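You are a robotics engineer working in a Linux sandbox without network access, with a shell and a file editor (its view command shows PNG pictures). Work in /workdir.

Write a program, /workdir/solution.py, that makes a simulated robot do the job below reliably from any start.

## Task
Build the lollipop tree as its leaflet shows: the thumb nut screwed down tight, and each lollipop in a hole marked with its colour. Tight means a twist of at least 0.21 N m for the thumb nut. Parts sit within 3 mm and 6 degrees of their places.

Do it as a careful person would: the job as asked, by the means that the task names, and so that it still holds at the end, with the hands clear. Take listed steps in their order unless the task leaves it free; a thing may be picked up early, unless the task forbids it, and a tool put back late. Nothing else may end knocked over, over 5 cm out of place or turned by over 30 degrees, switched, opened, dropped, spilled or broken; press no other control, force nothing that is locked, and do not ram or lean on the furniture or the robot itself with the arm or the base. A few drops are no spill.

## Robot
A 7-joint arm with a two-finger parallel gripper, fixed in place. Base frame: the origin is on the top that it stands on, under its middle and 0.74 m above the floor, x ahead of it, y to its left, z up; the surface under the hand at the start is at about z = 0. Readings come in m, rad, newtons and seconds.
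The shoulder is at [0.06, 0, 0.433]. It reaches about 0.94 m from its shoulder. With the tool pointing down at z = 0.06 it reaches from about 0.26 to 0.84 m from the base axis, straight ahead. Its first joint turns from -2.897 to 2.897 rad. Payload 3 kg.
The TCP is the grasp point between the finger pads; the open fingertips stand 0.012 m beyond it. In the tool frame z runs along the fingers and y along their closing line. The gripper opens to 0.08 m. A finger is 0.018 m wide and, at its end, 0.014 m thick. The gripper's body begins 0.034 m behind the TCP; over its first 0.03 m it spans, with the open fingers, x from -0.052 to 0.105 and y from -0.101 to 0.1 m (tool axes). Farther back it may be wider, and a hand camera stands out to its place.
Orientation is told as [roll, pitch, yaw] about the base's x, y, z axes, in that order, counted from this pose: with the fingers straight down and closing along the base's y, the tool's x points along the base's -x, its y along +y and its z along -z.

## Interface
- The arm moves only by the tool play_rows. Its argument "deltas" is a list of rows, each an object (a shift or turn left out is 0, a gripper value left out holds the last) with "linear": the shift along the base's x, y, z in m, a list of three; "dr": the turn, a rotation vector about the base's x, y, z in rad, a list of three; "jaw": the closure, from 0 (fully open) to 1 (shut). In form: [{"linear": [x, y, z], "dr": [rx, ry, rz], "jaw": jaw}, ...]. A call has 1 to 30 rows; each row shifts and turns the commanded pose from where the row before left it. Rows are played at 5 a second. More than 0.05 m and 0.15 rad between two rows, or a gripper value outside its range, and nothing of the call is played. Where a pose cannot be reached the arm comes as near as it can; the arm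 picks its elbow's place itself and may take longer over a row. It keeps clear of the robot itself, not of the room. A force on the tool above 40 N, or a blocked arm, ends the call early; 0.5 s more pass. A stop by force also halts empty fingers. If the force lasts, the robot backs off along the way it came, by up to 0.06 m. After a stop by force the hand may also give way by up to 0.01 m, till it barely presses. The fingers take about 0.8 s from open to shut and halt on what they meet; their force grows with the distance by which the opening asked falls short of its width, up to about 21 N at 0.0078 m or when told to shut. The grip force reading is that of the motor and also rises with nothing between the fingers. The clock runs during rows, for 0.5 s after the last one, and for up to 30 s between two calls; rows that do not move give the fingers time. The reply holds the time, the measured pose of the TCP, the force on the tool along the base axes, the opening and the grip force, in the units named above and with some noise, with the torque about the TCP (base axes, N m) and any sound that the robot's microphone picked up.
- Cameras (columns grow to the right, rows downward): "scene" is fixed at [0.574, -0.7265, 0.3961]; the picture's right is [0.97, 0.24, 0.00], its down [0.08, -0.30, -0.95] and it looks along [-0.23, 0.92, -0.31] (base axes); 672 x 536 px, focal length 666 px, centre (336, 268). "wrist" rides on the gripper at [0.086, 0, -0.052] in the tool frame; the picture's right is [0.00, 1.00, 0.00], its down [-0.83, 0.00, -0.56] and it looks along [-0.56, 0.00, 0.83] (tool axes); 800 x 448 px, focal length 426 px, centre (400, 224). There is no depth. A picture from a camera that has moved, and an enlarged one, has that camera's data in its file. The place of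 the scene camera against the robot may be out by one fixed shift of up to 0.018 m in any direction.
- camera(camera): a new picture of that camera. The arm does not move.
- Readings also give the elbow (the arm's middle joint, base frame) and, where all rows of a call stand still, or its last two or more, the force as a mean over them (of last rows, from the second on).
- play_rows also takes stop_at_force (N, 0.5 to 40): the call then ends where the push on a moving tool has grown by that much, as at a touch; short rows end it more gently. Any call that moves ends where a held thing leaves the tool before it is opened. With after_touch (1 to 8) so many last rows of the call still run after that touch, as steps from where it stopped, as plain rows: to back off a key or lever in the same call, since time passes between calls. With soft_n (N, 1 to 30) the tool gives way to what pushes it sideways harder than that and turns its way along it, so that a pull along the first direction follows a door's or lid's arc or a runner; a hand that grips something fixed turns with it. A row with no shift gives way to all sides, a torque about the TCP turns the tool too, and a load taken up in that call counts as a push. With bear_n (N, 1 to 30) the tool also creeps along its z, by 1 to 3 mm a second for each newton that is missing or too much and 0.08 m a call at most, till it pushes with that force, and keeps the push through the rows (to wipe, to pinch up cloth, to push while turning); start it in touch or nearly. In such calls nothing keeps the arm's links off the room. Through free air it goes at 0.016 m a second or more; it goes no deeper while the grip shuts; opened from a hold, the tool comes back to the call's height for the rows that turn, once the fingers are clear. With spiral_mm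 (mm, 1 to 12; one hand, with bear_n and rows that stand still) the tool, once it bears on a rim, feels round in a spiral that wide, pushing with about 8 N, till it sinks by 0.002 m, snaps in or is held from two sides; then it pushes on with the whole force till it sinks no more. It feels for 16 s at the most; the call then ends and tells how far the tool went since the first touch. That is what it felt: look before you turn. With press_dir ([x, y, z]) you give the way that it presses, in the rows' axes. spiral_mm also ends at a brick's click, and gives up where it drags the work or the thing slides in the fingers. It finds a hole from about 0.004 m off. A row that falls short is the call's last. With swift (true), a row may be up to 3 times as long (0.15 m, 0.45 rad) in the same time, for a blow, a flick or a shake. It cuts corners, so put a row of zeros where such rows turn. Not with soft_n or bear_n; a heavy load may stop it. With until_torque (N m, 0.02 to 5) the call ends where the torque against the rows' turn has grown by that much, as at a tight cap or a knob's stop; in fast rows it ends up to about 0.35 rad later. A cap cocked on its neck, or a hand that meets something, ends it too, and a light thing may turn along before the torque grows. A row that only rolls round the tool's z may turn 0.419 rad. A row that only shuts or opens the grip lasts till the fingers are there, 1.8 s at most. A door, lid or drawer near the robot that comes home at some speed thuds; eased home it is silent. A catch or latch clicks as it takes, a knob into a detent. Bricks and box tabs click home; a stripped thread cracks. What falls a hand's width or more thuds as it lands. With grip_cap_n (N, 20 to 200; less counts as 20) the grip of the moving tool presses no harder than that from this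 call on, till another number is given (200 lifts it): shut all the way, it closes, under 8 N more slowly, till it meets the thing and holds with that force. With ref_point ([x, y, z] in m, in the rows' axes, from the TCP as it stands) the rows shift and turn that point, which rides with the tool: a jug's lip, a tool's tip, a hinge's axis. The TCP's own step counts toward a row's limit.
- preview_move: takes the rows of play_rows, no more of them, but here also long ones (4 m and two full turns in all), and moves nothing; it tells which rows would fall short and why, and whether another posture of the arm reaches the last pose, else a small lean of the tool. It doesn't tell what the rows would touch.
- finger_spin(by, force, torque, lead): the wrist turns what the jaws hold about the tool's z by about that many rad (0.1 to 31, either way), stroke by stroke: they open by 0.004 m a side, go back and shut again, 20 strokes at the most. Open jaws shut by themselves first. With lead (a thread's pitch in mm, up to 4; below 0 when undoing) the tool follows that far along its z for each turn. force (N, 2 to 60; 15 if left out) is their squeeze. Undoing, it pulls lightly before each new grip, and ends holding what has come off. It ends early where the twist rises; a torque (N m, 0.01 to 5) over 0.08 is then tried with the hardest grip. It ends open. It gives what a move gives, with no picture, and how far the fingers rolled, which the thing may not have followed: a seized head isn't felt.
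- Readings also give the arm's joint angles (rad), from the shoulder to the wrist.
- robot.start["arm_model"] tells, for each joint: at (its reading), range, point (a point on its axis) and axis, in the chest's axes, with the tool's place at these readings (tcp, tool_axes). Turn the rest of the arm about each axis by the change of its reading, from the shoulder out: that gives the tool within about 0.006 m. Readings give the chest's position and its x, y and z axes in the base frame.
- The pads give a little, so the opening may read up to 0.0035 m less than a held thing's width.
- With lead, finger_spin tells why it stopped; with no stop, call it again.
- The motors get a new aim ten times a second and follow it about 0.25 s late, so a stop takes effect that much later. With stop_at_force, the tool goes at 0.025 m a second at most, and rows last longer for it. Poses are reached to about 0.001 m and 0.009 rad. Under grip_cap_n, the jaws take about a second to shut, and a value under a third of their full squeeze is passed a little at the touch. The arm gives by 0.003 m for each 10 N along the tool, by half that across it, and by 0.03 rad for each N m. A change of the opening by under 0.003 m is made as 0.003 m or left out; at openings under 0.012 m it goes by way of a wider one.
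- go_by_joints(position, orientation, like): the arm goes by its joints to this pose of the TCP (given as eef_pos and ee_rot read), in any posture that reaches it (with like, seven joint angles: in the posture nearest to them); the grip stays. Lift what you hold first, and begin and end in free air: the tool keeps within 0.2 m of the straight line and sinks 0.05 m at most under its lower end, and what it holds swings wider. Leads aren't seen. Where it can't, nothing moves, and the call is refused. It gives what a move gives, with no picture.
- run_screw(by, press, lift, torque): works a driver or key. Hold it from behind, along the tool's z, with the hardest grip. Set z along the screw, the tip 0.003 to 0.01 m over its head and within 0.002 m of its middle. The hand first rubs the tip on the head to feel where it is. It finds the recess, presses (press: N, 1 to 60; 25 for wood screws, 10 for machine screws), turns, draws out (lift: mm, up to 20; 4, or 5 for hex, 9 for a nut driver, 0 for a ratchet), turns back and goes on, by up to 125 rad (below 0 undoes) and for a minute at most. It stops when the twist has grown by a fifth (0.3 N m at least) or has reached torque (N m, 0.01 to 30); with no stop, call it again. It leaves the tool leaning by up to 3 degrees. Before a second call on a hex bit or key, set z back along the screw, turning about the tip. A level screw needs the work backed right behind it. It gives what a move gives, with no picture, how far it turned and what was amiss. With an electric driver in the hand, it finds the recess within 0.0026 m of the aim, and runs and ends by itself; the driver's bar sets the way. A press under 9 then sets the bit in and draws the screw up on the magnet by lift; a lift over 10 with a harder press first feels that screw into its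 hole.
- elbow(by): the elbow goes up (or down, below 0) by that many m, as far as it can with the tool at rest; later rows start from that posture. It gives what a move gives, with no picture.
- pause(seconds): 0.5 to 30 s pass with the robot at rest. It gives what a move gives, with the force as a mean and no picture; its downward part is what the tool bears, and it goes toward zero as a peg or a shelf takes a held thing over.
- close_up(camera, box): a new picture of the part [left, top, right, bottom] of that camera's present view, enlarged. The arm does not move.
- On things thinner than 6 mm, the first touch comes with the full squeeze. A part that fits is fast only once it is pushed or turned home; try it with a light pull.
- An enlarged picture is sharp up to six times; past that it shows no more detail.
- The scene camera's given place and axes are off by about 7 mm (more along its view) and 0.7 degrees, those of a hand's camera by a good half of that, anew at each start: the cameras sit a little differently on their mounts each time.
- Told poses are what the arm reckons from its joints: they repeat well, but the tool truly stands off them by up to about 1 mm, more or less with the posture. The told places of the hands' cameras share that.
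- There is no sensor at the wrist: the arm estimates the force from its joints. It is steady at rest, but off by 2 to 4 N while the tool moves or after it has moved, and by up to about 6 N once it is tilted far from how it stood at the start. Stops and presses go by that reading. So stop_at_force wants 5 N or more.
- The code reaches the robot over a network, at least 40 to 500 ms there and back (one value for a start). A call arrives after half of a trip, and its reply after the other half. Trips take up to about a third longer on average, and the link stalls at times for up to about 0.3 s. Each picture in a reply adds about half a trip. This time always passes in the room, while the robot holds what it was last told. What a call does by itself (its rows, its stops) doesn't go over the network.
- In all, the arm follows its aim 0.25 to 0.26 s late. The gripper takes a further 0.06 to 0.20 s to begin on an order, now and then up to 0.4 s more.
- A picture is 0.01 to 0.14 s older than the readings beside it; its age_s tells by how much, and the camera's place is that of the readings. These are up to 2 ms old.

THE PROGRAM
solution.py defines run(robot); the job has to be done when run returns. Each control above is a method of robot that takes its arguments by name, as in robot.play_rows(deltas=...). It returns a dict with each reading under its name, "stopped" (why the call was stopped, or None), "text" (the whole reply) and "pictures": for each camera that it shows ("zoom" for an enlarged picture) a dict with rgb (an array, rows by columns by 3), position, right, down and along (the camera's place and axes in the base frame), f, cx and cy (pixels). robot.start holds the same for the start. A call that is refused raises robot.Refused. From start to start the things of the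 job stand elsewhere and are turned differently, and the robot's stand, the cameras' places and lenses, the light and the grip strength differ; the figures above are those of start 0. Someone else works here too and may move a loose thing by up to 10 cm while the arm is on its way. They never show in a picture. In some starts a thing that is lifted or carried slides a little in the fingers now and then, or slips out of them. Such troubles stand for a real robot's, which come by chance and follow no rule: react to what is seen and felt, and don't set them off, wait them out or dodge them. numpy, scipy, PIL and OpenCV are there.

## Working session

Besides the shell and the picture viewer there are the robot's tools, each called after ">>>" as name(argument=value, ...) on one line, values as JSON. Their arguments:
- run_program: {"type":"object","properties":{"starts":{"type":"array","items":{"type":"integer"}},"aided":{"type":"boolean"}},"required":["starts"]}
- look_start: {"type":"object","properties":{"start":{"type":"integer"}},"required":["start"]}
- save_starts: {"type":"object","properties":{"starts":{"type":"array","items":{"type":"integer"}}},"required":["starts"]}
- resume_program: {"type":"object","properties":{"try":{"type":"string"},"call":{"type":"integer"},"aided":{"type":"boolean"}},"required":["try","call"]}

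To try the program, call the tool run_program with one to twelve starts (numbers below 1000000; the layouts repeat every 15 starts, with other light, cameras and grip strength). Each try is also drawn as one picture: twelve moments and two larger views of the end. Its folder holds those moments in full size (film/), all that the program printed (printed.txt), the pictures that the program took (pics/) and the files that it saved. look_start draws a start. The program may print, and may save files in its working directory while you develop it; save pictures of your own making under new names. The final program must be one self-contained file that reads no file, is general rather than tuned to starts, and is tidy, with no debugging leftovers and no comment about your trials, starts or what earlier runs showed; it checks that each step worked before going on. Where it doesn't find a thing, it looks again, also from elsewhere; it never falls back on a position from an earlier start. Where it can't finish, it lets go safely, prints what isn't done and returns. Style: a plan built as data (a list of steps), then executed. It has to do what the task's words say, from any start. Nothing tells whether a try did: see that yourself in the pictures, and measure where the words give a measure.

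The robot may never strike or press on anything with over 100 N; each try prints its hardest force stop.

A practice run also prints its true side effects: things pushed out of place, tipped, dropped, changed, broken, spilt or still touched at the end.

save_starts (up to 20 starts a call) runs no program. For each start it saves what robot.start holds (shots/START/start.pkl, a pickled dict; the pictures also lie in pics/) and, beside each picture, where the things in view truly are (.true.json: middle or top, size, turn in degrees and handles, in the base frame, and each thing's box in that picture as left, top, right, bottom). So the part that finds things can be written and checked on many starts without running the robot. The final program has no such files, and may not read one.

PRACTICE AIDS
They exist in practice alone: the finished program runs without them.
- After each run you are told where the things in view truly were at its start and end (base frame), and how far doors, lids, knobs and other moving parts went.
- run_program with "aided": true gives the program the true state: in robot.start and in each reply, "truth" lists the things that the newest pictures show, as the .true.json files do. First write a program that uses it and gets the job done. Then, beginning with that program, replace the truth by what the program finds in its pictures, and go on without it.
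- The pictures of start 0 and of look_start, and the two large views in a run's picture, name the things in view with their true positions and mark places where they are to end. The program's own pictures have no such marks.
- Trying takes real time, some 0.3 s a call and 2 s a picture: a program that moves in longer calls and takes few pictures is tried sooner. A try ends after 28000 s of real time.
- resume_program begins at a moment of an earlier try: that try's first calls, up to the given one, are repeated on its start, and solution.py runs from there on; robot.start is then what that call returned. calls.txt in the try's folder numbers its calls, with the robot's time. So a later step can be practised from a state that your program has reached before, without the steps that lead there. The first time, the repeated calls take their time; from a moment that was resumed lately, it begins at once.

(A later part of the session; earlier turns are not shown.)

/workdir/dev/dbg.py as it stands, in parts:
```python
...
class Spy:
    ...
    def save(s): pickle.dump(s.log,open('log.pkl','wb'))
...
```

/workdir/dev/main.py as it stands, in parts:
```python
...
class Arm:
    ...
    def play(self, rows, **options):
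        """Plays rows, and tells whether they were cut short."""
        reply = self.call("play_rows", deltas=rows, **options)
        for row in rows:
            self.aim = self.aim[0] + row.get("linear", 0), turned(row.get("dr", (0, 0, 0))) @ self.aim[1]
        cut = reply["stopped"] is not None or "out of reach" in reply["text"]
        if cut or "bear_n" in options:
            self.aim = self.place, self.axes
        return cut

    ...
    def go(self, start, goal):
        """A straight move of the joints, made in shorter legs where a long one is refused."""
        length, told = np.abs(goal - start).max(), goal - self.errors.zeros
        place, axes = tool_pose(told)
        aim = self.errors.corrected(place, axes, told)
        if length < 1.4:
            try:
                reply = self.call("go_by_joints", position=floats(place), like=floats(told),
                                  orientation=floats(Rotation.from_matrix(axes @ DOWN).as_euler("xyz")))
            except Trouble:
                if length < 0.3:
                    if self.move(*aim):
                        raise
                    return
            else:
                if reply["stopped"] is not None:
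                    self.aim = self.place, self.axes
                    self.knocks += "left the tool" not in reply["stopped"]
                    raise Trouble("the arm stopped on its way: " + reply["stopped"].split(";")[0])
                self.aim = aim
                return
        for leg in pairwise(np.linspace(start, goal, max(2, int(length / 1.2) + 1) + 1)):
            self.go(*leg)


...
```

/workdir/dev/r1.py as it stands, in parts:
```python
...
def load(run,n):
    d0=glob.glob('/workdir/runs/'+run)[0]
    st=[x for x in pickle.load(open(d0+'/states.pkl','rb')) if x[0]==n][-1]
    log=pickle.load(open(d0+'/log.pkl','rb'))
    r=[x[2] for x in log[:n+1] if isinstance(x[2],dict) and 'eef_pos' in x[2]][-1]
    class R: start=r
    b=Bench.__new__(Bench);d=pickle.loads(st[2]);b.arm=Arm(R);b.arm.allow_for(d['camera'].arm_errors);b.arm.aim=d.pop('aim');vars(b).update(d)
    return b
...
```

View /workdir/dev/t.png

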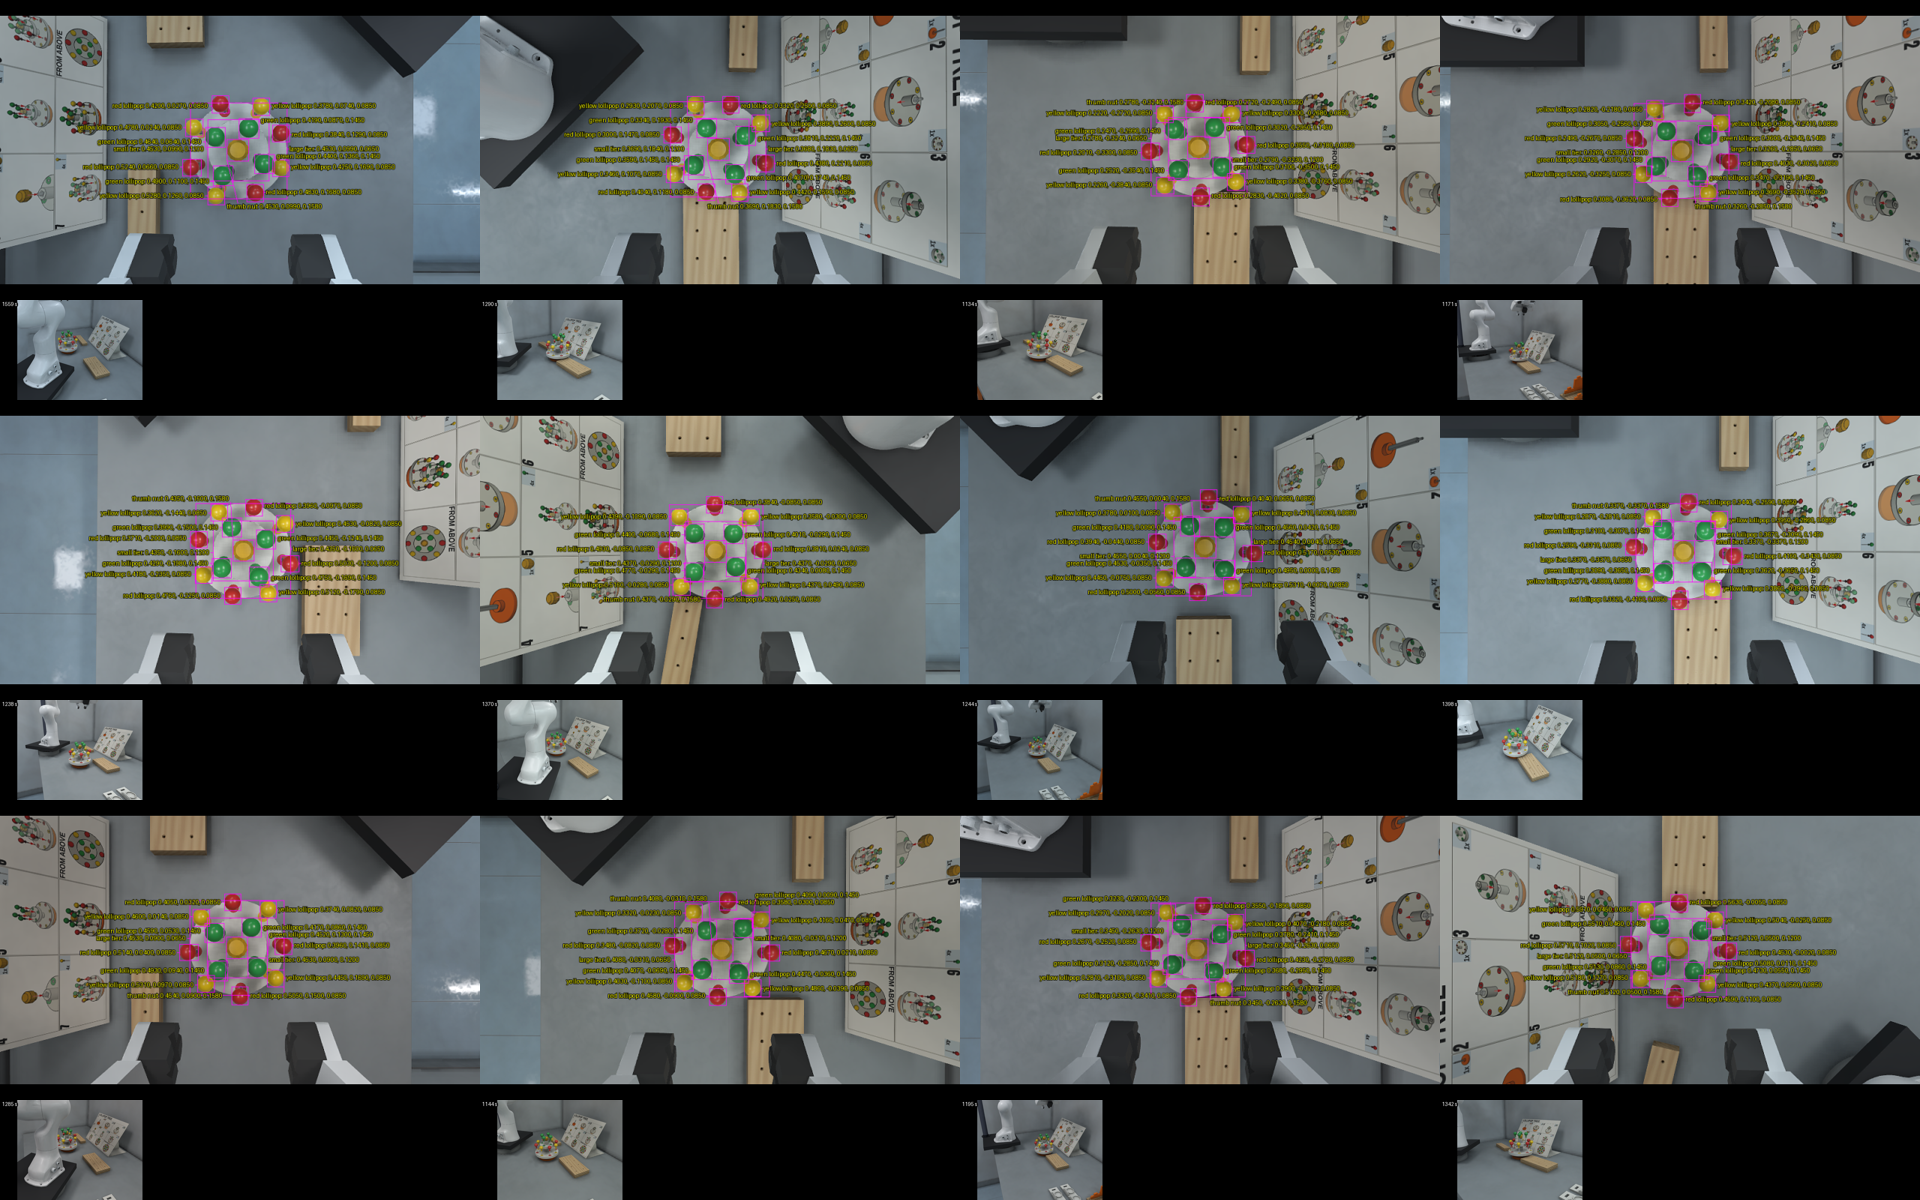

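>>> run_program(starts=[191,192,193,194,195,196])

```text
start 191: the program ran to its end; ended at 1256 s after 548 calls; force stops 0; side effects: none; picture: runs/068_start191/film.png
truly, at the start (base frame, m): lollipop tree foot middle [0.289, -0.264, 0.079], turned -79.0 degrees; large tier middle [0.293, -0.036, 0.03], turned -80.0 degrees; small tier middle [0.114, -0.422, 0.025], turned -131.0 degrees; red lollipop middle [0.133, -0.582, 0.009], turned 141.0 degrees; yellow lollipop middle [0.527, 0.096, 0.008], turned 128.0 degrees; red lollipop middle [0.267, -0.397, 0.008], turned -86.0 degrees; yellow lollipop middle [0.535, -0.543, 0.008], turned -72.0 degrees; red lollipop middle [0.412, -0.27, 0.008], turned -18.0 degrees; yellow lollipop middle [0.465, -0.403, 0.008], turned -56.0 degrees; red lollipop middle [0.547, -0.004, 0.008], turned -49.0 degrees; yellow lollipop middle [0.245, -0.475, 0.008], turned -114.0 degrees; green lollipop middle [0.255, -0.668, 0.008], turned -130.0 degrees; green lollipop middle [0.317, -0.504, 0.031], turned -70.0 degrees; green lollipop middle [0.435, -0.63, 0.009], turned 46.0 degrees; green lollipop middle [0.467, -0.24, 0.009], turned 106.0 degrees; thumb nut middle [0.108, -0.307, 0.013], turned -142.0 degrees
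truly, at the end (base frame, m): lollipop tree foot middle [0.329, -0.332, 0.079], turned -79.0 degrees; large tier middle [0.329, -0.332, 0.065], turned -169.0 degrees; small tier middle [0.329, -0.332, 0.12], turned -78.0 degrees; red lollipop middle [0.343, -0.41, 0.085], turned 54.0 degrees; yellow lollipop middle [0.395, -0.376, 0.085], turned -60.0 degrees; red lollipop middle [0.251, -0.348, 0.085], turned -151.0 degrees; yellow lollipop middle [0.286, -0.399, 0.085], turned -127.0 degrees; red lollipop middle [0.405, -0.315, 0.085], turned -121.0 degrees; yellow lollipop middle [0.267, -0.29, 0.085], turned -173.0 degrees; red lollipop middle [0.313, -0.259, 0.085], turned 105.0 degrees; yellow lollipop middle [0.372, -0.269, 0.085], turned 67.0 degrees; green lollipop middle [0.352, -0.299, 0.145], turned 0.0 degrees; green lollipop middle [0.307, -0.364, 0.145], turned -90.0 degrees; green lollipop middle [0.362, -0.355, 0.145], turned 0.0 degrees; green lollipop middle [0.298, -0.312, 0.145], turned -53.0 degrees; thumb nut middle [0.329, -0.332, 0.158], turned -132.0 degrees
room round the foot: the red lollipop is not where it was; looking again
red lollipop 1 in its hole: the red lollipop is not where it was; looking again
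The tree is built.

start 192: the program ran to its end; ended at 1411 s after 556 calls; force stops 0; side effects: none; picture: runs/068_start192/film.png
truly, at the start (base frame, m): lollipop tree foot middle [0.292, -0.161, 0.079], turned -95.0 degrees; large tier middle [0.247, 0.035, 0.03], turned -94.0 degrees; small tier middle [0.112, -0.295, 0.025], turned 31.0 degrees; red lollipop middle [0.188, -0.542, 0.008], turned -92.0 degrees; yellow lollipop middle [0.491, 0.063, 0.008], turned 152.0 degrees; red lollipop middle [0.27, -0.307, 0.008], turned -31.0 degrees; yellow lollipop middle [0.491, -0.314, 0.008], turned -29.0 degrees; red lollipop middle [0.452, -0.083, 0.008], turned 144.0 degrees; yellow lollipop middle [0.425, -0.288, 0.008], turned -105.0 degrees; red lollipop middle [0.486, -0.184, 0.008], turned -66.0 degrees; yellow lollipop middle [0.449, -0.337, 0.008], turned 29.0 degrees; green lollipop middle [0.169, -0.431, 0.008], turned -165.0 degrees; green lollipop middle [0.477, -0.13, 0.008], turned 19.0 degrees; green lollipop middle [0.41, -0.179, 0.008], turned 37.0 degrees; green lollipop middle [0.383, 0.217, 0.009], turned -142.0 degrees; thumb nut middle [0.482, -0.472, 0.013], turned -169.0 degrees
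truly, at the end (base frame, m): lollipop tree foot middle [0.368, -0.222, 0.079], turned -95.0 degrees; large tier middle [0.368, -0.222, 0.065], turned 175.0 degrees; small tier middle [0.369, -0.222, 0.12], turned 85.0 degrees; red lollipop middle [0.29, -0.216, 0.085], turned -150.0 degrees; yellow lollipop middle [0.418, -0.284, 0.085], turned -52.0 degrees; red lollipop middle [0.361, -0.302, 0.085], turned -113.0 degrees; yellow lollipop middle [0.318, -0.16, 0.085], turned 99.0 degrees; red lollipop middle [0.378, -0.144, 0.085], turned 44.0 degrees; yellow lollipop middle [0.307, -0.271, 0.085], turned -142.0 degrees; red lollipop middle [0.446, -0.228, 0.085], turned -30.0 degrees; yellow lollipop middle [0.429, -0.173, 0.085], turned 19.0 degrees; green lollipop middle [0.394, -0.254, 0.145], turned -46.0 degrees; green lollipop middle [0.346, -0.192, 0.145], turned -98.0 degrees; green lollipop middle [0.339, -0.249, 0.145], turned -128.0 degrees; green lollipop middle [0.4, -0.196, 0.145], turned 54.0 degrees; thumb nut middle [0.368, -0.222, 0.158], turned -157.0 degrees
The tree is built.

start 193: the program ran to its end; ended at 1265 s after 607 calls; force stops 0; side effects: none; picture: runs/068_start193/film.png
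truly, at the start (base frame, m): lollipop tree foot middle [0.414, 0.032, 0.079], turned -45.0 degrees; large tier middle [0.251, 0.139, 0.03], turned -43.0 degrees; small tier middle [0.585, -0.312, 0.025], turned 66.0 degrees; red lollipop middle [0.585, 0.059, 0.008], turned -46.0 degrees; yellow lollipop middle [0.438, 0.249, 0.008], turned 8.0 degrees; red lollipop middle [0.775, -0.012, 0.008], turned -17.0 degrees; yellow lollipop middle [0.528, 0.135, 0.008], turned 58.0 degrees; red lollipop middle [0.208, 0.413, 0.008], turned -152.0 degrees; yellow lollipop middle [0.655, -0.221, 0.008], turned 68.0 degrees; red lollipop middle [0.336, 0.387, 0.008], turned 93.0 degrees; yellow lollipop middle [0.476, -0.114, 0.008], turned 26.0 degrees; green lollipop middle [0.513, -0.088, 0.008], turned -109.0 degrees; green lollipop middle [0.469, -0.267, 0.009], turned 15.0 degrees; green lollipop middle [0.37, -0.146, 0.008], turned 88.0 degrees; green lollipop middle [0.47, 0.173, 0.008], turned -15.0 degrees; thumb nut middle [0.237, -0.157, 0.013], turned -157.0 degrees
truly, at the end (base frame, m): lollipop tree foot middle [0.464, 0.026, 0.079], turned -47.0 degrees; large tier middle [0.464, 0.026, 0.065], turned -137.0 degrees; small tier middle [0.464, 0.026, 0.12], turned 133.0 degrees; red lollipop middle [0.408, -0.03, 0.085], turned -97.0 degrees; yellow lollipop middle [0.543, 0.023, 0.085], turned -8.0 degrees; red lollipop middle [0.522, 0.078, 0.085], turned 38.0 degrees; yellow lollipop middle [0.461, -0.054, 0.085], turned -127.0 degrees; red lollipop middle [0.411, 0.082, 0.085], turned 74.0 degrees; yellow lollipop middle [0.467, 0.105, 0.085], turned 69.0 degrees; red lollipop middle [0.518, -0.032, 0.085], turned -75.0 degrees; yellow lollipop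 middle [0.389, 0.028, 0.085], turned -166.0 degrees; green lollipop middle [0.428, 0.028, 0.145], turned 15.0 degrees; green lollipop middle [0.504, 0.025, 0.145], turned 177.0 degrees; green lollipop middle [0.467, 0.066, 0.145], turned 68.0 degrees; green lollipop middle [0.461, -0.011, 0.145], turned 62.0 degrees; thumb nut middle [0.464, 0.026, 0.158], turned 135.0 degrees
room round the foot: the green lollipop is not where it was; looking again
the foot within reach: the foot is not where it was; looking again
green lollipop 4 in its hole: the green lollipop is not where it was; looking again
The tree is built.

start 194: the program ran to its end; ended at 1295 s after 593 calls; force stops 0; side effects: none; picture: runs/068_start194/film.png
truly, at the start (base frame, m): lollipop tree foot middle [0.354, 0.098, 0.079], turned -25.0 degrees; large tier middle [0.498, 0.266, 0.03], turned -145.0 degrees; small tier middle [0.222, -0.05, 0.025], turned 20.0 degrees; red lollipop middle [0.279, -0.288, 0.052], turned -17.0 degrees; yellow lollipop middle [0.795, 0.243, 0.008], turned 46.0 degrees; red lollipop middle [0.435, -0.26, 0.008], turned -124.0 degrees; yellow lollipop middle [0.381, -0.362, 0.008], turned -103.0 degrees; red lollipop middle [0.507, -0.146, 0.008], turned -120.0 degrees; yellow lollipop middle [0.488, -0.174, 0.008], turned -107.0 degrees; red lollipop middle [0.795, 0.065, 0.008], turned -12.0 degrees; yellow lollipop middle [0.334, -0.424, 0.008], turned 155.0 degrees; green lollipop middle [0.446, -0.067, 0.008], turned -11.0 degrees; green lollipop middle [0.118, -0.197, 0.008], turned -62.0 degrees; green lollipop middle [0.524, 0.019, 0.008], turned 26.0 degrees; green lollipop middle [0.591, -0.07, 0.008], turned -36.0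 degrees; thumb nut middle [0.384, -0.285, 0.013], turned 123.0 degrees
truly, at the end (base frame, m): lollipop tree foot middle [0.453, 0.097, 0.079], turned -28.0 degrees; large tier middle [0.453, 0.098, 0.065], turned 152.0 degrees; small tier middle [0.452, 0.098, 0.12], turned -28.0 degrees; red lollipop middle [0.387, 0.133, 0.085], turned 157.0 degrees; yellow lollipop middle [0.38, 0.073, 0.085], turned -121.0 degrees; red lollipop middle [0.417, 0.027, 0.085], turned -120.0 degrees; yellow lollipop middle [0.476, 0.023, 0.085], turned -105.0 degrees; red lollipop middle [0.523, 0.06, 0.085], turned -30.0 degrees; yellow lollipop middle [0.528, 0.12, 0.085], turned 15.0 degrees; red lollipop middle [0.491, 0.167, 0.085], turned 30.0 degrees; yellow lollipop middle [0.431, 0.174, 0.085], turned 76.0 degrees; green lollipop middle [0.466, 0.06, 0.145], turned -45.0 degrees; green lollipop middle [0.488, 0.108, 0.145], turned 65.0 degrees; green lollipop middle [0.443, 0.136, 0.145], turned 82.0 degrees; green lollipop middle [0.415, 0.087, 0.145], turned -119.0 degrees; thumb nut middle [0.453, 0.097, 0.158], turned -91.0 degrees
room round the foot: the green lollipop is not where it was; looking again
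The tree is built.

start 195: the program ran to its end; ended at 1447 s after 630 calls; force stops 0; side effects: none; picture: runs/068_start195/film.png
truly, at the start (base frame, m): lollipop tree foot middle [0.272, 0.173, 0.079], turned -45.0 degrees; large tier middle [0.064, 0.315, 0.03], turned -45.0 degrees; small tier middle [0.203, -0.059, 0.025], turned -157.0 degrees; red lollipop middle [0.632, -0.08, 0.008], turned 28.0 degrees; yellow lollipop middle [0.344, 0.286, 0.008], turned -159.0 degrees; red lollipop middle [0.345, -0.156, 0.008], turned -81.0 degrees; yellow lollipop middle [0.51, -0.15, 0.008], turned 44.0 degrees; red lollipop middle [0.394, 0.211, 0.008], turned 43.0 degrees; yellow lollipop middle [0.489, 0.144, 0.008], turned 15.0 degrees; red lollipop middle [0.177, 0.521, 0.008], turned -8.0 degrees; yellow lollipop middle [0.349, -0.064, 0.008], turned 78.0 degrees; green lollipop middle [0.677, 0.106, 0.008], turned -80.0 degrees; green lollipop middle [0.442, -0.105, 0.008], turned -7.0 degrees; green lollipop middle [0.56, 0.087, 0.008], turned 175.0 degrees; green lollipop middle [0.484, 0.208, 0.011], turned -75.0 degrees; thumb nut middle [0.262, 0.029, 0.013], turned 29.0 degrees
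truly, at the end (base frame, m): lollipop tree foot middle [0.372, 0.182, 0.079], turned -61.0 degrees; large tier middle [0.372, 0.183, 0.065], turned -151.0 degrees; small tier middle [0.373, 0.182, 0.12], turned 119.0 degrees; red lollipop middle [0.442, 0.219, 0.085], turned -18.0 degrees; yellow lollipop middle [0.393, 0.259, 0.085], turned 45.0 degrees; red lollipop middle [0.41, 0.115, 0.085], turned -99.0 degrees; yellow lollipop middle [0.444, 0.161, 0.085], turned -60.0 degrees; red lollipop middle [0.335, 0.252, 0.085], turned 113.0 degrees; yellow lollipop middle [0.351, 0.11, 0.085], turned -68.0 degrees; red lollipop middle [0.303, 0.145, 0.085], turned -91.0 degrees; yellow lollipop middle [0.297, 0.205, 0.085], turned 128.0 degrees; green lollipop middle [0.384, 0.221, 0.145], turned 98.0 degrees; green lollipop middle [0.362, 0.144, 0.145], turned -91.0 degrees; green lollipop middle [0.411, 0.17, 0.145], turned -15.0 degrees; green lollipop middle [0.336, 0.193, 0.145], turned 142.0 degrees; thumb nut middle [0.372, 0.182, 0.158], turned 143.0 degrees
the foot within reach: there is no way to get there; looking again
The tree is built.

start 196: the program ran to its end; ended at 1153 s after 521 calls; force stops 0; side effects: none; picture: runs/068_start196/film.png
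truly, at the start (base frame, m): lollipop tree foot middle [0.224, -0.268, 0.079], turned -80.0 degrees; large tier middle [0.24, -0.068, 0.03], turned -96.0 degrees; small tier middle [0.037, -0.453, 0.025], turned -178.0 degrees; red lollipop middle [0.245, -0.441, 0.008], turned -35.0 degrees; yellow lollipop middle [0.422, 0.085, 0.008], turned 103.0 degrees; red lollipop middle [0.399, -0.356, 0.008], turned -11.0 degrees; yellow lollipop middle [0.112, -0.628, 0.009], turned -14.0 degrees; red lollipop middle [0.391, -0.222, 0.008], turned 94.0 degrees; yellow lollipop middle [0.424, -0.617, 0.008], turned -67.0 degrees; red lollipop middle [0.509, 0.051, 0.008], turned 54.0 degrees; yellow lollipop middle [0.241, -0.716, 0.008], turned -111.0 degrees; green lollipop middle [0.182, -0.548, 0.008], turned -48.0 degrees; green lollipop middle [0.507, -0.523, 0.009], turned 12.0 degrees; green lollipop middle [0.248, -0.336, 0.008], turned 87.0 degrees; green lollipop middle [0.287, 0.086, 0.009], turned 158.0 degrees; thumb nut middle [0.187, -0.433, 0.013], turned 22.0 degrees
truly, at the end (base frame, m): lollipop tree foot middle [0.281, -0.324, 0.079], turned -83.0 degrees; large tier middle [0.281, -0.324, 0.065], turned -173.0 degrees; small tier middle [0.281, -0.324, 0.12], turned -83.0 degrees; red lollipop middle [0.356, -0.312, 0.085], turned 46.0 degrees; yellow lollipop middle [0.33, -0.262, 0.085], turned 14.0 degrees; red lollipop middle [0.203, -0.333, 0.085], turned -135.0 degrees; yellow lollipop middle [0.222, -0.278, 0.085], turned 164.0 degrees; red lollipop middle [0.271, -0.249, 0.085], turned 100.0 degrees; yellow lollipop middle [0.342, -0.371, 0.085], turned -45.0 degrees; red lollipop middle [0.289, -0.402, 0.085], turned -120.0 degrees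; yellow lollipop middle [0.236, -0.385, 0.085], turned -122.0 degrees; green lollipop middle [0.303, -0.295, 0.145], turned 38.0 degrees; green lollipop middle [0.256, -0.356, 0.145], turned -111.0 degrees; green lollipop middle [0.248, -0.301, 0.145], turned 46.0 degrees; green lollipop middle [0.313, -0.349, 0.145], turned -60.0 degrees; thumb nut middle [0.281, -0.324, 0.158], turned 22.0 degrees
The tree is built.
```

>>> run_program(starts=[197,198,199,200,201,202])

```text
start 197: the program ran to its end; ended at 1375 s after 532 calls; force stops 0; side effects: none; picture: runs/069_start197/film.png
truly, at the start (base frame, m): lollipop tree foot middle [0.282, -0.205, 0.079], turned -92.0 degrees; large tier middle [0.243, 0.0, 0.03], turned -86.0 degrees; small tier middle [0.068, -0.19, 0.025], turned 150.0 degrees; red lollipop middle [0.491, -0.568, 0.008], turned -101.0 degrees; yellow lollipop middle [0.376, 0.188, 0.009], turned 62.0 degrees; red lollipop middle [0.05, -0.489, 0.008], turned -78.0 degrees; yellow lollipop middle [0.124, -0.342, 0.008], turned -39.0 degrees; red lollipop middle [0.313, -0.316, 0.008], turned 49.0 degrees; yellow lollipop middle [0.19, -0.341, 0.008], turned -47.0 degrees; red lollipop middle [0.447, 0.074, 0.008], turned 36.0 degrees; yellow lollipop middle [0.35, -0.66, 0.008], turned 179.0 degrees; green lollipop middle [0.177, -0.473, 0.008], turned 24.0 degrees; green lollipop middle [0.259, -0.402, 0.009], turned 52.0 degrees; green lollipop middle [0.431, -0.444, 0.009], turned -83.0 degrees; green lollipop middle [0.417, -0.219, 0.009], turned 146.0 degrees; thumb nut middle [0.022, -0.323, 0.013], turned 121.0 degrees
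truly, at the end (base frame, m): lollipop tree foot middle [0.303, -0.282, 0.079], turned -107.0 degrees; large tier middle [0.303, -0.283, 0.065], turned -106.0 degrees; small tier middle [0.303, -0.283, 0.12], turned 164.0 degrees; red lollipop middle [0.28, -0.358, 0.085], turned -113.0 degrees; yellow lollipop middle [0.371, -0.247, 0.085], turned 40.0 degrees; red lollipop middle [0.228, -0.263, 0.085], turned 172.0 degrees; yellow lollipop middle [0.236, -0.319, 0.085], turned 173.0 degrees; red lollipop middle [0.327, -0.208, 0.085], turned 75.0 degrees; yellow lollipop middle [0.266, -0.212, 0.085], turned 120.0 degrees; red lollipop middle [0.378, -0.306, 0.085], turned -52.0 degrees; yellow lollipop middle [0.341, -0.353, 0.085], turned -67.0 degrees; green lollipop middle [0.321, -0.316, 0.145], turned -82.0 degrees; green lollipop middle [0.335, -0.263, 0.145], turned -22.0 degrees; green lollipop middle [0.285, -0.249, 0.145], turned -143.0 degrees; green lollipop middle [0.268, -0.3, 0.145], turned -67.0 degrees; thumb nut middle [0.303, -0.282, 0.158], turned -147.0 degrees
The tree is built.

start 198: the program ran to its end; ended at 1190 s after 555 calls; force stops 0; side effects: none; picture: runs/069_start198/film.png
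truly, at the start (base frame, m): lollipop tree foot middle [0.317, -0.159, 0.079], turned 35.0 degrees; large tier middle [0.244, 0.176, 0.03], turned -45.0 degrees; small tier middle [0.506, -0.278, 0.025], turned -118.0 degrees; red lollipop middle [0.513, -0.049, 0.009], turned -94.0 degrees; yellow lollipop middle [0.17, 0.371, 0.009], turned -104.0 degrees; red lollipop middle [0.526, 0.156, 0.008], turned 68.0 degrees; yellow lollipop middle [0.622, 0.021, 0.008], turned 74.0 degrees; red lollipop middle [0.374, 0.079, 0.008], turned -24.0 degrees; yellow lollipop middle [0.781, -0.092, 0.008], turned -177.0 degrees; red lollipop middle [0.422, 0.032, 0.008], turned 112.0 degrees; yellow lollipop middle [0.432, -0.051, 0.008], turned -95.0 degrees; green lollipop middle [0.79, -0.205, 0.008], turned -163.0 degrees; green lollipop middle [0.495, 0.111, 0.008], turned 34.0 degrees; green lollipop middle [0.681, -0.259, 0.008], turned -28.0 degrees; green lollipop middle [0.487, 0.007, 0.008], turned 57.0 degrees; thumb nut middle [0.271, -0.028, 0.013], turned 75.0 degrees
truly, at the end (base frame, m): lollipop tree foot middle [0.437, -0.16, 0.079], turned 35.0 degrees; large tier middle [0.437, -0.159, 0.065], turned -55.0 degrees; small tier middle [0.437, -0.16, 0.12], turned -54.0 degrees; red lollipop middle [0.499, -0.115, 0.085], turned 29.0 degrees; yellow lollipop middle [0.449, -0.081, 0.085], turned 104.0 degrees; red lollipop middle [0.481, -0.222, 0.085], turned -14.0 degrees; yellow lollipop middle [0.513, -0.172, 0.085], turned -46.0 degrees; red lollipop middle [0.391, -0.094, 0.085], turned 120.0 degrees; yellow lollipop middle [0.426, -0.235, 0.085], turned -67.0 degrees; red lollipop middle [0.371, -0.205, 0.085], turned -76.0 degrees; yellow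 lollipop middle [0.36, -0.148, 0.085], turned -150.0 degrees; green lollipop middle [0.433, -0.199, 0.145], turned -68.0 degrees; green lollipop middle [0.476, -0.165, 0.145], turned 8.0 degrees; green lollipop middle [0.402, -0.155, 0.145], turned -61.0 degrees; green lollipop middle [0.445, -0.124, 0.145], turned -31.0 degrees; thumb nut middle [0.437, -0.16, 0.158], turned 121.0 degrees
The tree is built.

start 199: the program ran to its end; ended at 1392 s after 592 calls; force stops 0; side effects: none; picture: runs/069_start199/film.png
truly, at the start (base frame, m): lollipop tree foot middle [0.385, -0.06, 0.079], turned -135.0 degrees; large tier middle [0.476, 0.154, 0.03], turned -144.0 degrees; small tier middle [0.217, -0.083, 0.025], turned -134.0 degrees; red lollipop middle [0.339, -0.16, 0.008], turned -109.0 degrees; yellow lollipop middle [0.834, -0.035, 0.008], turned -150.0 degrees; red lollipop middle [0.089, -0.371, 0.009], turned -42.0 degrees; yellow lollipop middle [0.51, -0.188, 0.008], turned 69.0 degrees; yellow lollipop middle [0.523, -0.109, 0.008], turned 56.0 degrees; red lollipop middle [0.762, -0.048, 0.008], turned 137.0 degrees; yellow lollipop middle [0.422, -0.224, 0.008], turned -148.0 degrees; green lollipop middle [0.045, -0.165, 0.009], turned -161.0 degrees; green lollipop middle [0.126, -0.217, 0.008], turned -48.0 degrees; green lollipop middle [0.658, -0.032, 0.008], turned -7.0 degrees; thumb nut middle [0.391, -0.482, 0.013], turned -132.0 degrees; long lollipop block middle [0.63, 0.063, 0.014], turned -144.0 degrees; lollipop tree leaflet middle [0.6, -0.275, 0.133], turned -135.0 degrees
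truly, at the end (base frame, m): lollipop tree foot middle [0.437, -0.028, 0.079], turned -135.0 degrees; large tier middle [0.437, -0.028, 0.065], turned 135.0 degrees; small tier middle [0.437, -0.028, 0.12], turned -135.0 degrees; red lollipop middle [0.383, -0.084, 0.085], turned 173.0 degrees; yellow lollipop middle [0.437, 0.049, 0.085], turned -67.0 degrees; red lollipop middle [0.494, 0.026, 0.085], turned -152.0 degrees; yellow lollipop middle [0.516, -0.03, 0.085], turned 23.0 degrees; red lollipop middle [0.382, 0.029, 0.085], turned 89.0 degrees; yellow lollipop middle [0.362, -0.028, 0.085], turned -165.0 degrees; red lollipop middle [0.494, -0.084, 0.085], turned -83.0 degrees; yellow lollipop middle [0.438, -0.108, 0.085], turned -53.0 degrees; green lollipop middle [0.476, -0.03, 0.145], turned -23.0 degrees; green lollipop middle [0.438, 0.008, 0.145], turned -33.0 degrees; green lollipop middle [0.437, -0.066, 0.145], turned -45.0 degrees; green lollipop middle [0.401, -0.029, 0.145], turned -52.0 degrees; thumb nut middle [0.437, -0.028, 0.158], turned -36.0 degrees
red lollipop 2 in its hole: the red lollipop is not where it was; looking again
The tree is built.

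start 200: the program ran to its end; ended at 1091 s after 503 calls; force stops 2, the hardest at 40 N; side effects: none; picture: runs/069_start200/film.png
truly, at the start (base frame, m): lollipop tree foot middle [0.455, 0.004, 0.079], turned 127.0 degrees; large tier middle [0.246, 0.094, 0.03], turned -33.0 degrees; small tier middle [0.468, -0.397, 0.025], turned -68.0 degrees; red lollipop middle [0.869, -0.178, 0.008], turned -26.0 degrees; yellow lollipop middle [0.539, 0.083, 0.008], turned -64.0 degrees; red lollipop middle [0.649, -0.034, 0.008], turned 47.0 degrees; yellow lollipop middle [0.354, -0.241, 0.008], turned -53.0 degrees; red lollipop middle [0.311, -0.127, 0.008], turned -120.0 degrees; yellow lollipop middle [0.802, -0.264, 0.008], turned 10.0 degrees; red lollipop middle [0.183, 0.355, 0.008], turned 176.0 degrees; yellow lollipop middle [0.503, -0.098, 0.008], turned 65.0 degrees; green lollipop middle [0.794, -0.168, 0.008], turned -44.0 degrees; green lollipop middle [0.581, -0.337, 0.008], turned -84.0 degrees; green lollipop middle [0.726, -0.098, 0.009], turned 12.0 degrees; green lollipop middle [0.377, 0.358, 0.009], turned -106.0 degrees; thumb nut middle [0.495, -0.265, 0.013], turned 17.0 degrees
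truly, at the end (base frame, m): lollipop tree foot middle [0.452, 0.004, 0.079], turned 128.0 degrees; large tier middle [0.452, 0.004, 0.065], turned -142.0 degrees; small tier middle [0.453, 0.004, 0.12], turned -142.0 degrees; red lollipop middle [0.403, 0.067, 0.085], turned 97.0 degrees; yellow lollipop middle [0.374, 0.013, 0.085], turned -172.0 degrees; red lollipop middle [0.499, -0.058, 0.085], turned -76.0 degrees; yellow lollipop middle [0.444, -0.074, 0.085], turned -127.0 degrees; red lollipop middle [0.515, 0.053, 0.085], turned -24.0 degrees; yellow lollipop middle [0.528, -0.008, 0.085], turned -67.0 degrees; red lollipop middle [0.39, -0.042, 0.085], turned -135.0 degrees; yellow lollipop middle [0.462, 0.079, 0.085], turned 113.0 degrees; green lollipop middle [0.455, 0.044, 0.145], turned 112.0 degrees; green lollipop middle [0.417, 0.009, 0.145], turned 15.0 degrees; green lollipop middle [0.45, -0.033, 0.145], turned -45.0 degrees; green lollipop middle [0.492, 0.001, 0.145], turned -124.0 degrees; thumb nut middle [0.452, 0.004, 0.158], turned -166.0 degrees
the thumb nut screwed down: the nut did not settle on the stud; looking again
green lollipop 4 in its hole: the green lollipop is not where it was; looking again
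The tree is built.

start 201: the program ran to its end; ended at 1321 s after 541 calls; force stops 0; side effects: none; picture: runs/069_start201/film.png
truly, at the start (base frame, m): lollipop tree foot middle [0.318, -0.261, 0.079], turned -92.0 degrees; large tier middle [0.227, -0.049, 0.03], turned -95.0 degrees; small tier middle [0.196, -0.4, 0.025], turned 96.0 degrees; red lollipop middle [0.29, -0.485, 0.008], turned 38.0 degrees; yellow lollipop middle [0.308, 0.115, 0.008], turned -26.0 degrees; red lollipop middle [0.488, -0.519, 0.009], turned 72.0 degrees; yellow lollipop middle [0.108, -0.51, 0.008], turned -95.0 degrees; red lollipop middle [0.485, -0.083, 0.008], turned -42.0 degrees; yellow lollipop middle [0.287, -0.627, 0.008], turned -59.0 degrees; red lollipop middle [0.456, -0.247, 0.008], turned 128.0 degrees; yellow lollipop middle [0.58, -0.555, 0.008], turned -79.0 degrees; green lollipop middle [0.174, -0.62, 0.008], turned -1.0 degrees; green lollipop middle [0.414, -0.289, 0.016], turned -40.0 degrees; green lollipop middle [0.221, -0.281, 0.016], turned -148.0 degrees; green lollipop middle [0.418, -0.348, 0.008], turned 43.0 degrees; thumb nut middle [0.477, -0.38, 0.013], turned 53.0 degrees
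truly, at the end (base frame, m): lollipop tree foot middle [0.337, -0.337, 0.079], turned -92.0 degrees; large tier middle [0.337, -0.337, 0.065], turned 178.0 degrees; small tier middle [0.337, -0.337, 0.12], turned 88.0 degrees; red lollipop middle [0.342, -0.259, 0.085], turned 46.0 degrees; yellow lollipop middle [0.28, -0.392, 0.085], turned -143.0 degrees; red lollipop middle [0.332, -0.415, 0.085], turned -119.0 degrees; yellow lollipop middle [0.285, -0.281, 0.085], turned 172.0 degrees; red lollipop middle [0.416, -0.341, 0.085], turned -8.0 degrees; yellow lollipop middle [0.396, -0.284, 0.085], turned 37.0 degrees; red lollipop middle [0.261, -0.336, 0.085], turned 165.0 degrees; yellow lollipop middle [0.388, -0.395, 0.085], turned -53.0 degrees; green lollipop middle [0.364, -0.368, 0.145], turned -75.0 degrees; green lollipop middle [0.31, -0.307, 0.145], turned -173.0 degrees; green lollipop middle [0.309, -0.363, 0.145], turned -105.0 degrees; green lollipop middle [0.367, -0.311, 0.145], turned 38.0 degrees; thumb nut middle [0.337, -0.337, 0.158], turned 53.0 degrees
The tree is built.

start 202: the program ran to its end; ended at 1230 s after 597 calls; force stops 0; side effects: none; picture: runs/069_start202/film.png
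truly, at the start (base frame, m): lollipop tree foot middle [0.395, 0.091, 0.079], turned 52.0 degrees; large tier middle [0.609, 0.202, 0.03], turned -132.0 degrees; red lollipop middle [0.289, -0.335, 0.008], turned -74.0 degrees; yellow lollipop middle [0.647, -0.047, 0.008], turned -68.0 degrees; red lollipop middle [0.259, -0.075, 0.008], turned -143.0 degrees; yellow lollipop middle [0.181, -0.155, 0.008], turned -119.0 degrees; red lollipop middle [0.593, -0.088, 0.008], turned -162.0 degrees; yellow lollipop middle [0.487, -0.105, 0.008], turned 57.0 degrees; red lollipop middle [0.833, 0.225, 0.008], turned -7.0 degrees; yellow lollipop middle [0.442, -0.027, 0.008], turned -75.0 degrees; green lollipop middle [0.08, -0.218, 0.008], turned 36.0 degrees; green lollipop middle [0.432, -0.227, 0.009], turned -105.0 degrees; green lollipop middle [0.402, -0.104, 0.008], turned 3.0 degrees; green lollipop middle [0.524, -0.061, 0.008], turned 4.0 degrees; thumb nut middle [0.317, -0.42, 0.013], turned 65.0 degrees; lollipop tree leaflet middle [0.671, -0.204, 0.133], turned -135.0 degrees
truly, at the end (base frame, m): lollipop tree foot middle [0.417, 0.137, 0.079], turned 47.0 degrees; large tier middle [0.417, 0.137, 0.065], turned 137.0 degrees; small tier middle [0.418, 0.137, 0.12], turned -133.0 degrees; red lollipop middle [0.472, 0.194, 0.085], turned 7.0 degrees; yellow lollipop middle [0.497, 0.14, 0.085], turned 0.0 degrees; red lollipop middle [0.36, 0.191, 0.085], turned 127.0 degrees; yellow lollipop middle [0.416, 0.215, 0.085], turned 120.0 degrees; red lollipop middle [0.363, 0.078, 0.085], turned 150.0 degrees; yellow lollipop middle [0.422, 0.06, 0.085], turned -120.0 degrees; red lollipop middle [0.477, 0.084, 0.085], turned 0.0 degrees; yellow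 lollipop middle [0.341, 0.135, 0.085], turned 172.0 degrees; green lollipop middle [0.421, 0.1, 0.145], turned -45.0 degrees; green lollipop middle [0.456, 0.136, 0.145], turned -156.0 degrees; green lollipop middle [0.378, 0.136, 0.145], turned -14.0 degrees; green lollipop middle [0.419, 0.175, 0.145], turned 22.0 degrees; thumb nut middle [0.417, 0.137, 0.158], turned -63.0 degrees
the foot within reach: the foot is not where it was; looking again
green lollipop 4 in its hole: the green lollipop is not where it was; looking again
The tree is built.
```

```bash
cd /workdir; grep -n "#" solution.py | grep -v "# ------" | cut -c1-170; grep -n -i "start [0-9]\|trial\|earlier\|debug\|todo\|truth" solution.py | cut -c1-140; grep -n "print(" solution.py
```

```text
55:    marks: tuple  # colour and angle from a flat of the square bore
151:DRAWN_IN = np.array([-0.3, 0.0, 2.5, 0.0, 0.94])  # joints 2 to 6 with the hand high and near, pointing down
384:OWN_BODY = STAND.grown(0.011) + POLE  # with the distance that the robot keeps from itself
587:        self.knocks = 0  # how often it ran into something on a way that was thought to be free
657:COLOURS = {  # range of hue in degrees, range of saturation
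661:TINTS = {  # directions in the logarithms of red, green and blue
887:    slides = FLAT  # the ways in which a picture can show it to have moved on the table
888:    radius = 0.047  # of the patch of table that it needs
1245:                   *(kind.seat + DISC_THICKNESS for kind in TIERS.values())])  # on which the nut can lie
1246:RESTING_LEANS = 0, 50, 90, 134, 180  # of the nut, in degrees
1617:        self.held, self.holds = None, None  # the thing in the hand, in the tool's frame, and the kind of its hold
1618:        self.way_out = None  # the places by which the hand gets clear from where it is
1619:        self.setbacks = []  # the visits that did not work out
1620:        self.vacated = []  # the places from which things had to be shifted
1621:        self.cleared_at = self.handy_at = None  # where the foot stood when it had room round it, and was within reach
1829:    width: float  # the opening that is read when it is held
1830:    gaps: tuple  # openings for coming and going, the widest first
2002:        needed[:, 1:][needed[:, 1:] < 0] = -1  # what is threaded on or stuck in something
2415:PROVING_TWISTS = 0.3, 0.3, 0.26, 0.26, 0.23, 0.23  # the lower ones are for when something slips at the higher
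2417:HOLE_CAPTURE = 0.0013  # how far off a hole's middle a tip still slips in
2583:        if not twist(STROKE / 2, 60, torque):  # a stroke that ends with no stop has slipped
2699:    vital: bool = True  # whether the later steps depend on it
2700:    patience: int = 18  # each try uses up one, and a trouble two more
2739:        except (Trouble, ValueError, IndexError, cv2.error) as trouble:  # a fit can fail on too poor a picture
507:        trial = start + shares * (goal - start)
508:        trial[:, 1:6] += rng.uniform(0, 1, (len(trial), 2))[:, [0, 0, 0, 1, 1]] * (DRAWN_IN - trial[:, 1:6])
509:        trial = np.clip(trial + rng.normal(0, spread, trial.shape), JOINT_LOW + 0.1, JOINT_HIGH - 0.1)
510:        trial = trial[(tool_pose(trial)[0][:, 2] > 0.2) & (trial[:, 1] > -0.7)]
511:        nodes += list(trial[clearance(room, trial, gap, load) > 0.04][:25])
864:            trials = poses[:, None] + size * steps
865:            best = score(trials.reshape(-1, 3), blurred).reshape(len(poses), -1).argmax(1)
866:            poses = trials[np.arange(len(poses)), best]
2740:            print(f"{step.goal}: {trouble}; looking again")
2746:    print("Not done: " + "; ".join(undone) if undone else "The tree is built.")
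```

```bash
cd /workdir/runs/069_start200; grep -n "finger_spin" calls.txt | tr '\n' ' '; n=$(grep "finger_spin" calls.txt | head -1 | cut -d' ' -f1); awk -v n=$n '$1>n-75 && $1<n+32' calls.txt | awk '{printf "%s:%s:%s  ",$1,$2,$4}' | sed 's/play_rows/p/g;s/go_by_joints/j/g'; echo; python3 - <<'E'
import glob,json
for f in sorted(glob.glob('pics/*.json'))[18:62]:
    j=json.load(open(f));print(f[5:-5],[round(v,3) for v in j['position']],end='; ')
E
```

```text
153:153 360.8 s finger_spin 157:157 424.5 s finger_spin 161:161 462.0 s finger_spin 165:165 470.9 s finger_spin 169:169 486.7 s finger_spin 173:173 503.0 s finger_spin 177:177 510.2 s finger_spin 181:181 526.1 s finger_spin 79:169.3:camera  80:169.5:close_up  81:172.4:p  82:174.4:j  83:175.8:j  84:175.9:camera  85:179.4:p  86:181.1:p  87:183.7:p  88:183.8:camera  89:186.2:j  90:188.4:j  91:188.5:camera  92:190.3:p  93:196.9:p  94:198.4:p  95:199.6:p  96:201.0:p  97:201.1:camera  98:202.3:p  99:204.4:j  100:207.3:j  101:207.4:camera  102:210.9:p  103:212.1:p  104:213.7:p  105:213.8:camera  106:217.1:j  107:219.1:j  108:219.1:camera  109:221.5:p  110:226.1:p  111:227.3:p  112:228.7:p  113:228.8:camera  114:230.1:p  115:232.1:j  116:233.7:j  117:233.8:camera  118:237.3:p  119:239.0:p  120:240.6:p  121:243.0:j  122:245.0:j  123:247.0:j  124:248.5:j  125:248.6:camera  126:250.2:p  127:251.9:p  128:269.5:p  129:270.6:p  130:272.1:p  131:273.1:p  132:275.3:j  133:275.4:camera  134:277.7:j  135:277.8:camera  136:279.7:j  137:279.7:camera  138:282.0:j  139:284.0:j  140:284.1:camera  141:285.8:j  142:285.9:camera  143:288.0:j  144:288.1:camera  145:295.4:p  146:297.5:j  147:299.4:j  148:301.4:j  149:301.5:camera  150:304.9:p  151:305.7:p  152:306.5:p  153:360.8:finger_spin  154:362.1:p  155:365.9:p  156:369.7:p  157:424.5:finger_spin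  158:425.8:p  159:429.6:p  160:433.4:p  161:462.0:finger_spin  162:463.0:p  163:466.4:p  164:469.8:p  165:470.9:finger_spin  166:471.9:p  167:472.7:p  168:473.5:p  169:486.7:finger_spin  170:488.0:p  171:488.8:p  172:489.6:p  173:503.0:finger_spin  174:504.3:p  175:505.3:p  176:506.3:p  177:510.2:finger_spin  178:511.2:p  179:512.0:p  180:512.8:p  181:526.1:finger_spin  182:527.4:p  183:528.8:p  184:528.9:camera  
060_wrist [0.495, -0.49, 0.331]; 061_zoom [0.495, -0.49, 0.331]; 065_wrist [0.535, -0.146, 0.211]; 077_wrist [0.64, -0.535, 0.143]; 083_wrist [0.418, 0.048, 0.131]; 095_wrist [0.32, -0.45, 0.133]; 100_wrist [0.456, 0.004, 0.331]; 101_zoom [0.456, 0.005, 0.33]; 105_wrist [0.286, 0.153, 0.177]; 110_wrist [0.293, 0.072, 0.256]; 113_wrist [0.462, -0.004, 0.335]; 121_wrist [0.5, -0.053, 0.214]; 125_wrist [0.52, -0.377, 0.176]; 130_wrist [0.466, -0.399, 0.218]; 133_wrist [0.455, 0.004, 0.326]; 139_wrist [0.49, -0.043, 0.27]; 143_wrist [0.539, -0.191, 0.136]; 152_wrist [0.471, -0.081, 0.255]; 162_wrist [0.511, 0.016, 0.439]; 164_wrist [0.774, -0.19, 0.439]; 166_wrist [0.56, -0.402, 0.439]; 170_wrist [0.328, -0.168, 0.438]; 172_wrist [0.245, 0.065, 0.413]; 174_wrist [0.306, 0.277, 0.439]; 180_wrist [0.469, -0.081, 0.287]; 220_wrist [0.452, -0.082, 0.268]; 224_wrist [0.564, -0.331, 0.166]; 229_wrist [0.595, -0.343, 0.185]; 233_wrist [0.5, 0.057, 0.185]; 235_wrist [0.5, 0.058, 0.167]; 240_wrist [0.55, 0.087, 0.18]; 245_wrist [0.71, -0.102, 0.167]; 249_wrist [0.739, -0.088, 0.186]; 252_wrist [0.524, -0.097, 0.186]; 254_wrist [0.523, -0.097, 0.167]; 260_wrist [0.556, -0.145, 0.179]; 265_wrist [0.797, -0.154, 0.166]; 270_wrist [0.806, -0.187, 0.185]; 275_wrist [0.429, 0.135, 0.184]; 277_wrist [0.429, 0.136, 0.166]; 282_wrist [0.438, 0.197, 0.246]; 288_wrist [0.316, 0.328,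 0.209]; 297_wrist [0.504, -0.274, 0.149]; 300_wrist [0.507, -0.348, 0.432]; 
```

```bash
cd /workdir/runs/069_start200; python3 - <<'E'
from PIL import Image
fs=['143','152','180','220']
im=Image.new('RGB',(1600,448*2))
for k,f in enumerate(fs):
    im.paste(Image.open(f'pics/{f}_wrist.png').convert('RGB'),(800*(k%2),448*(k//2)))
im.save('/workdir/dev/t.png')
E
```

```text
(no output)
```

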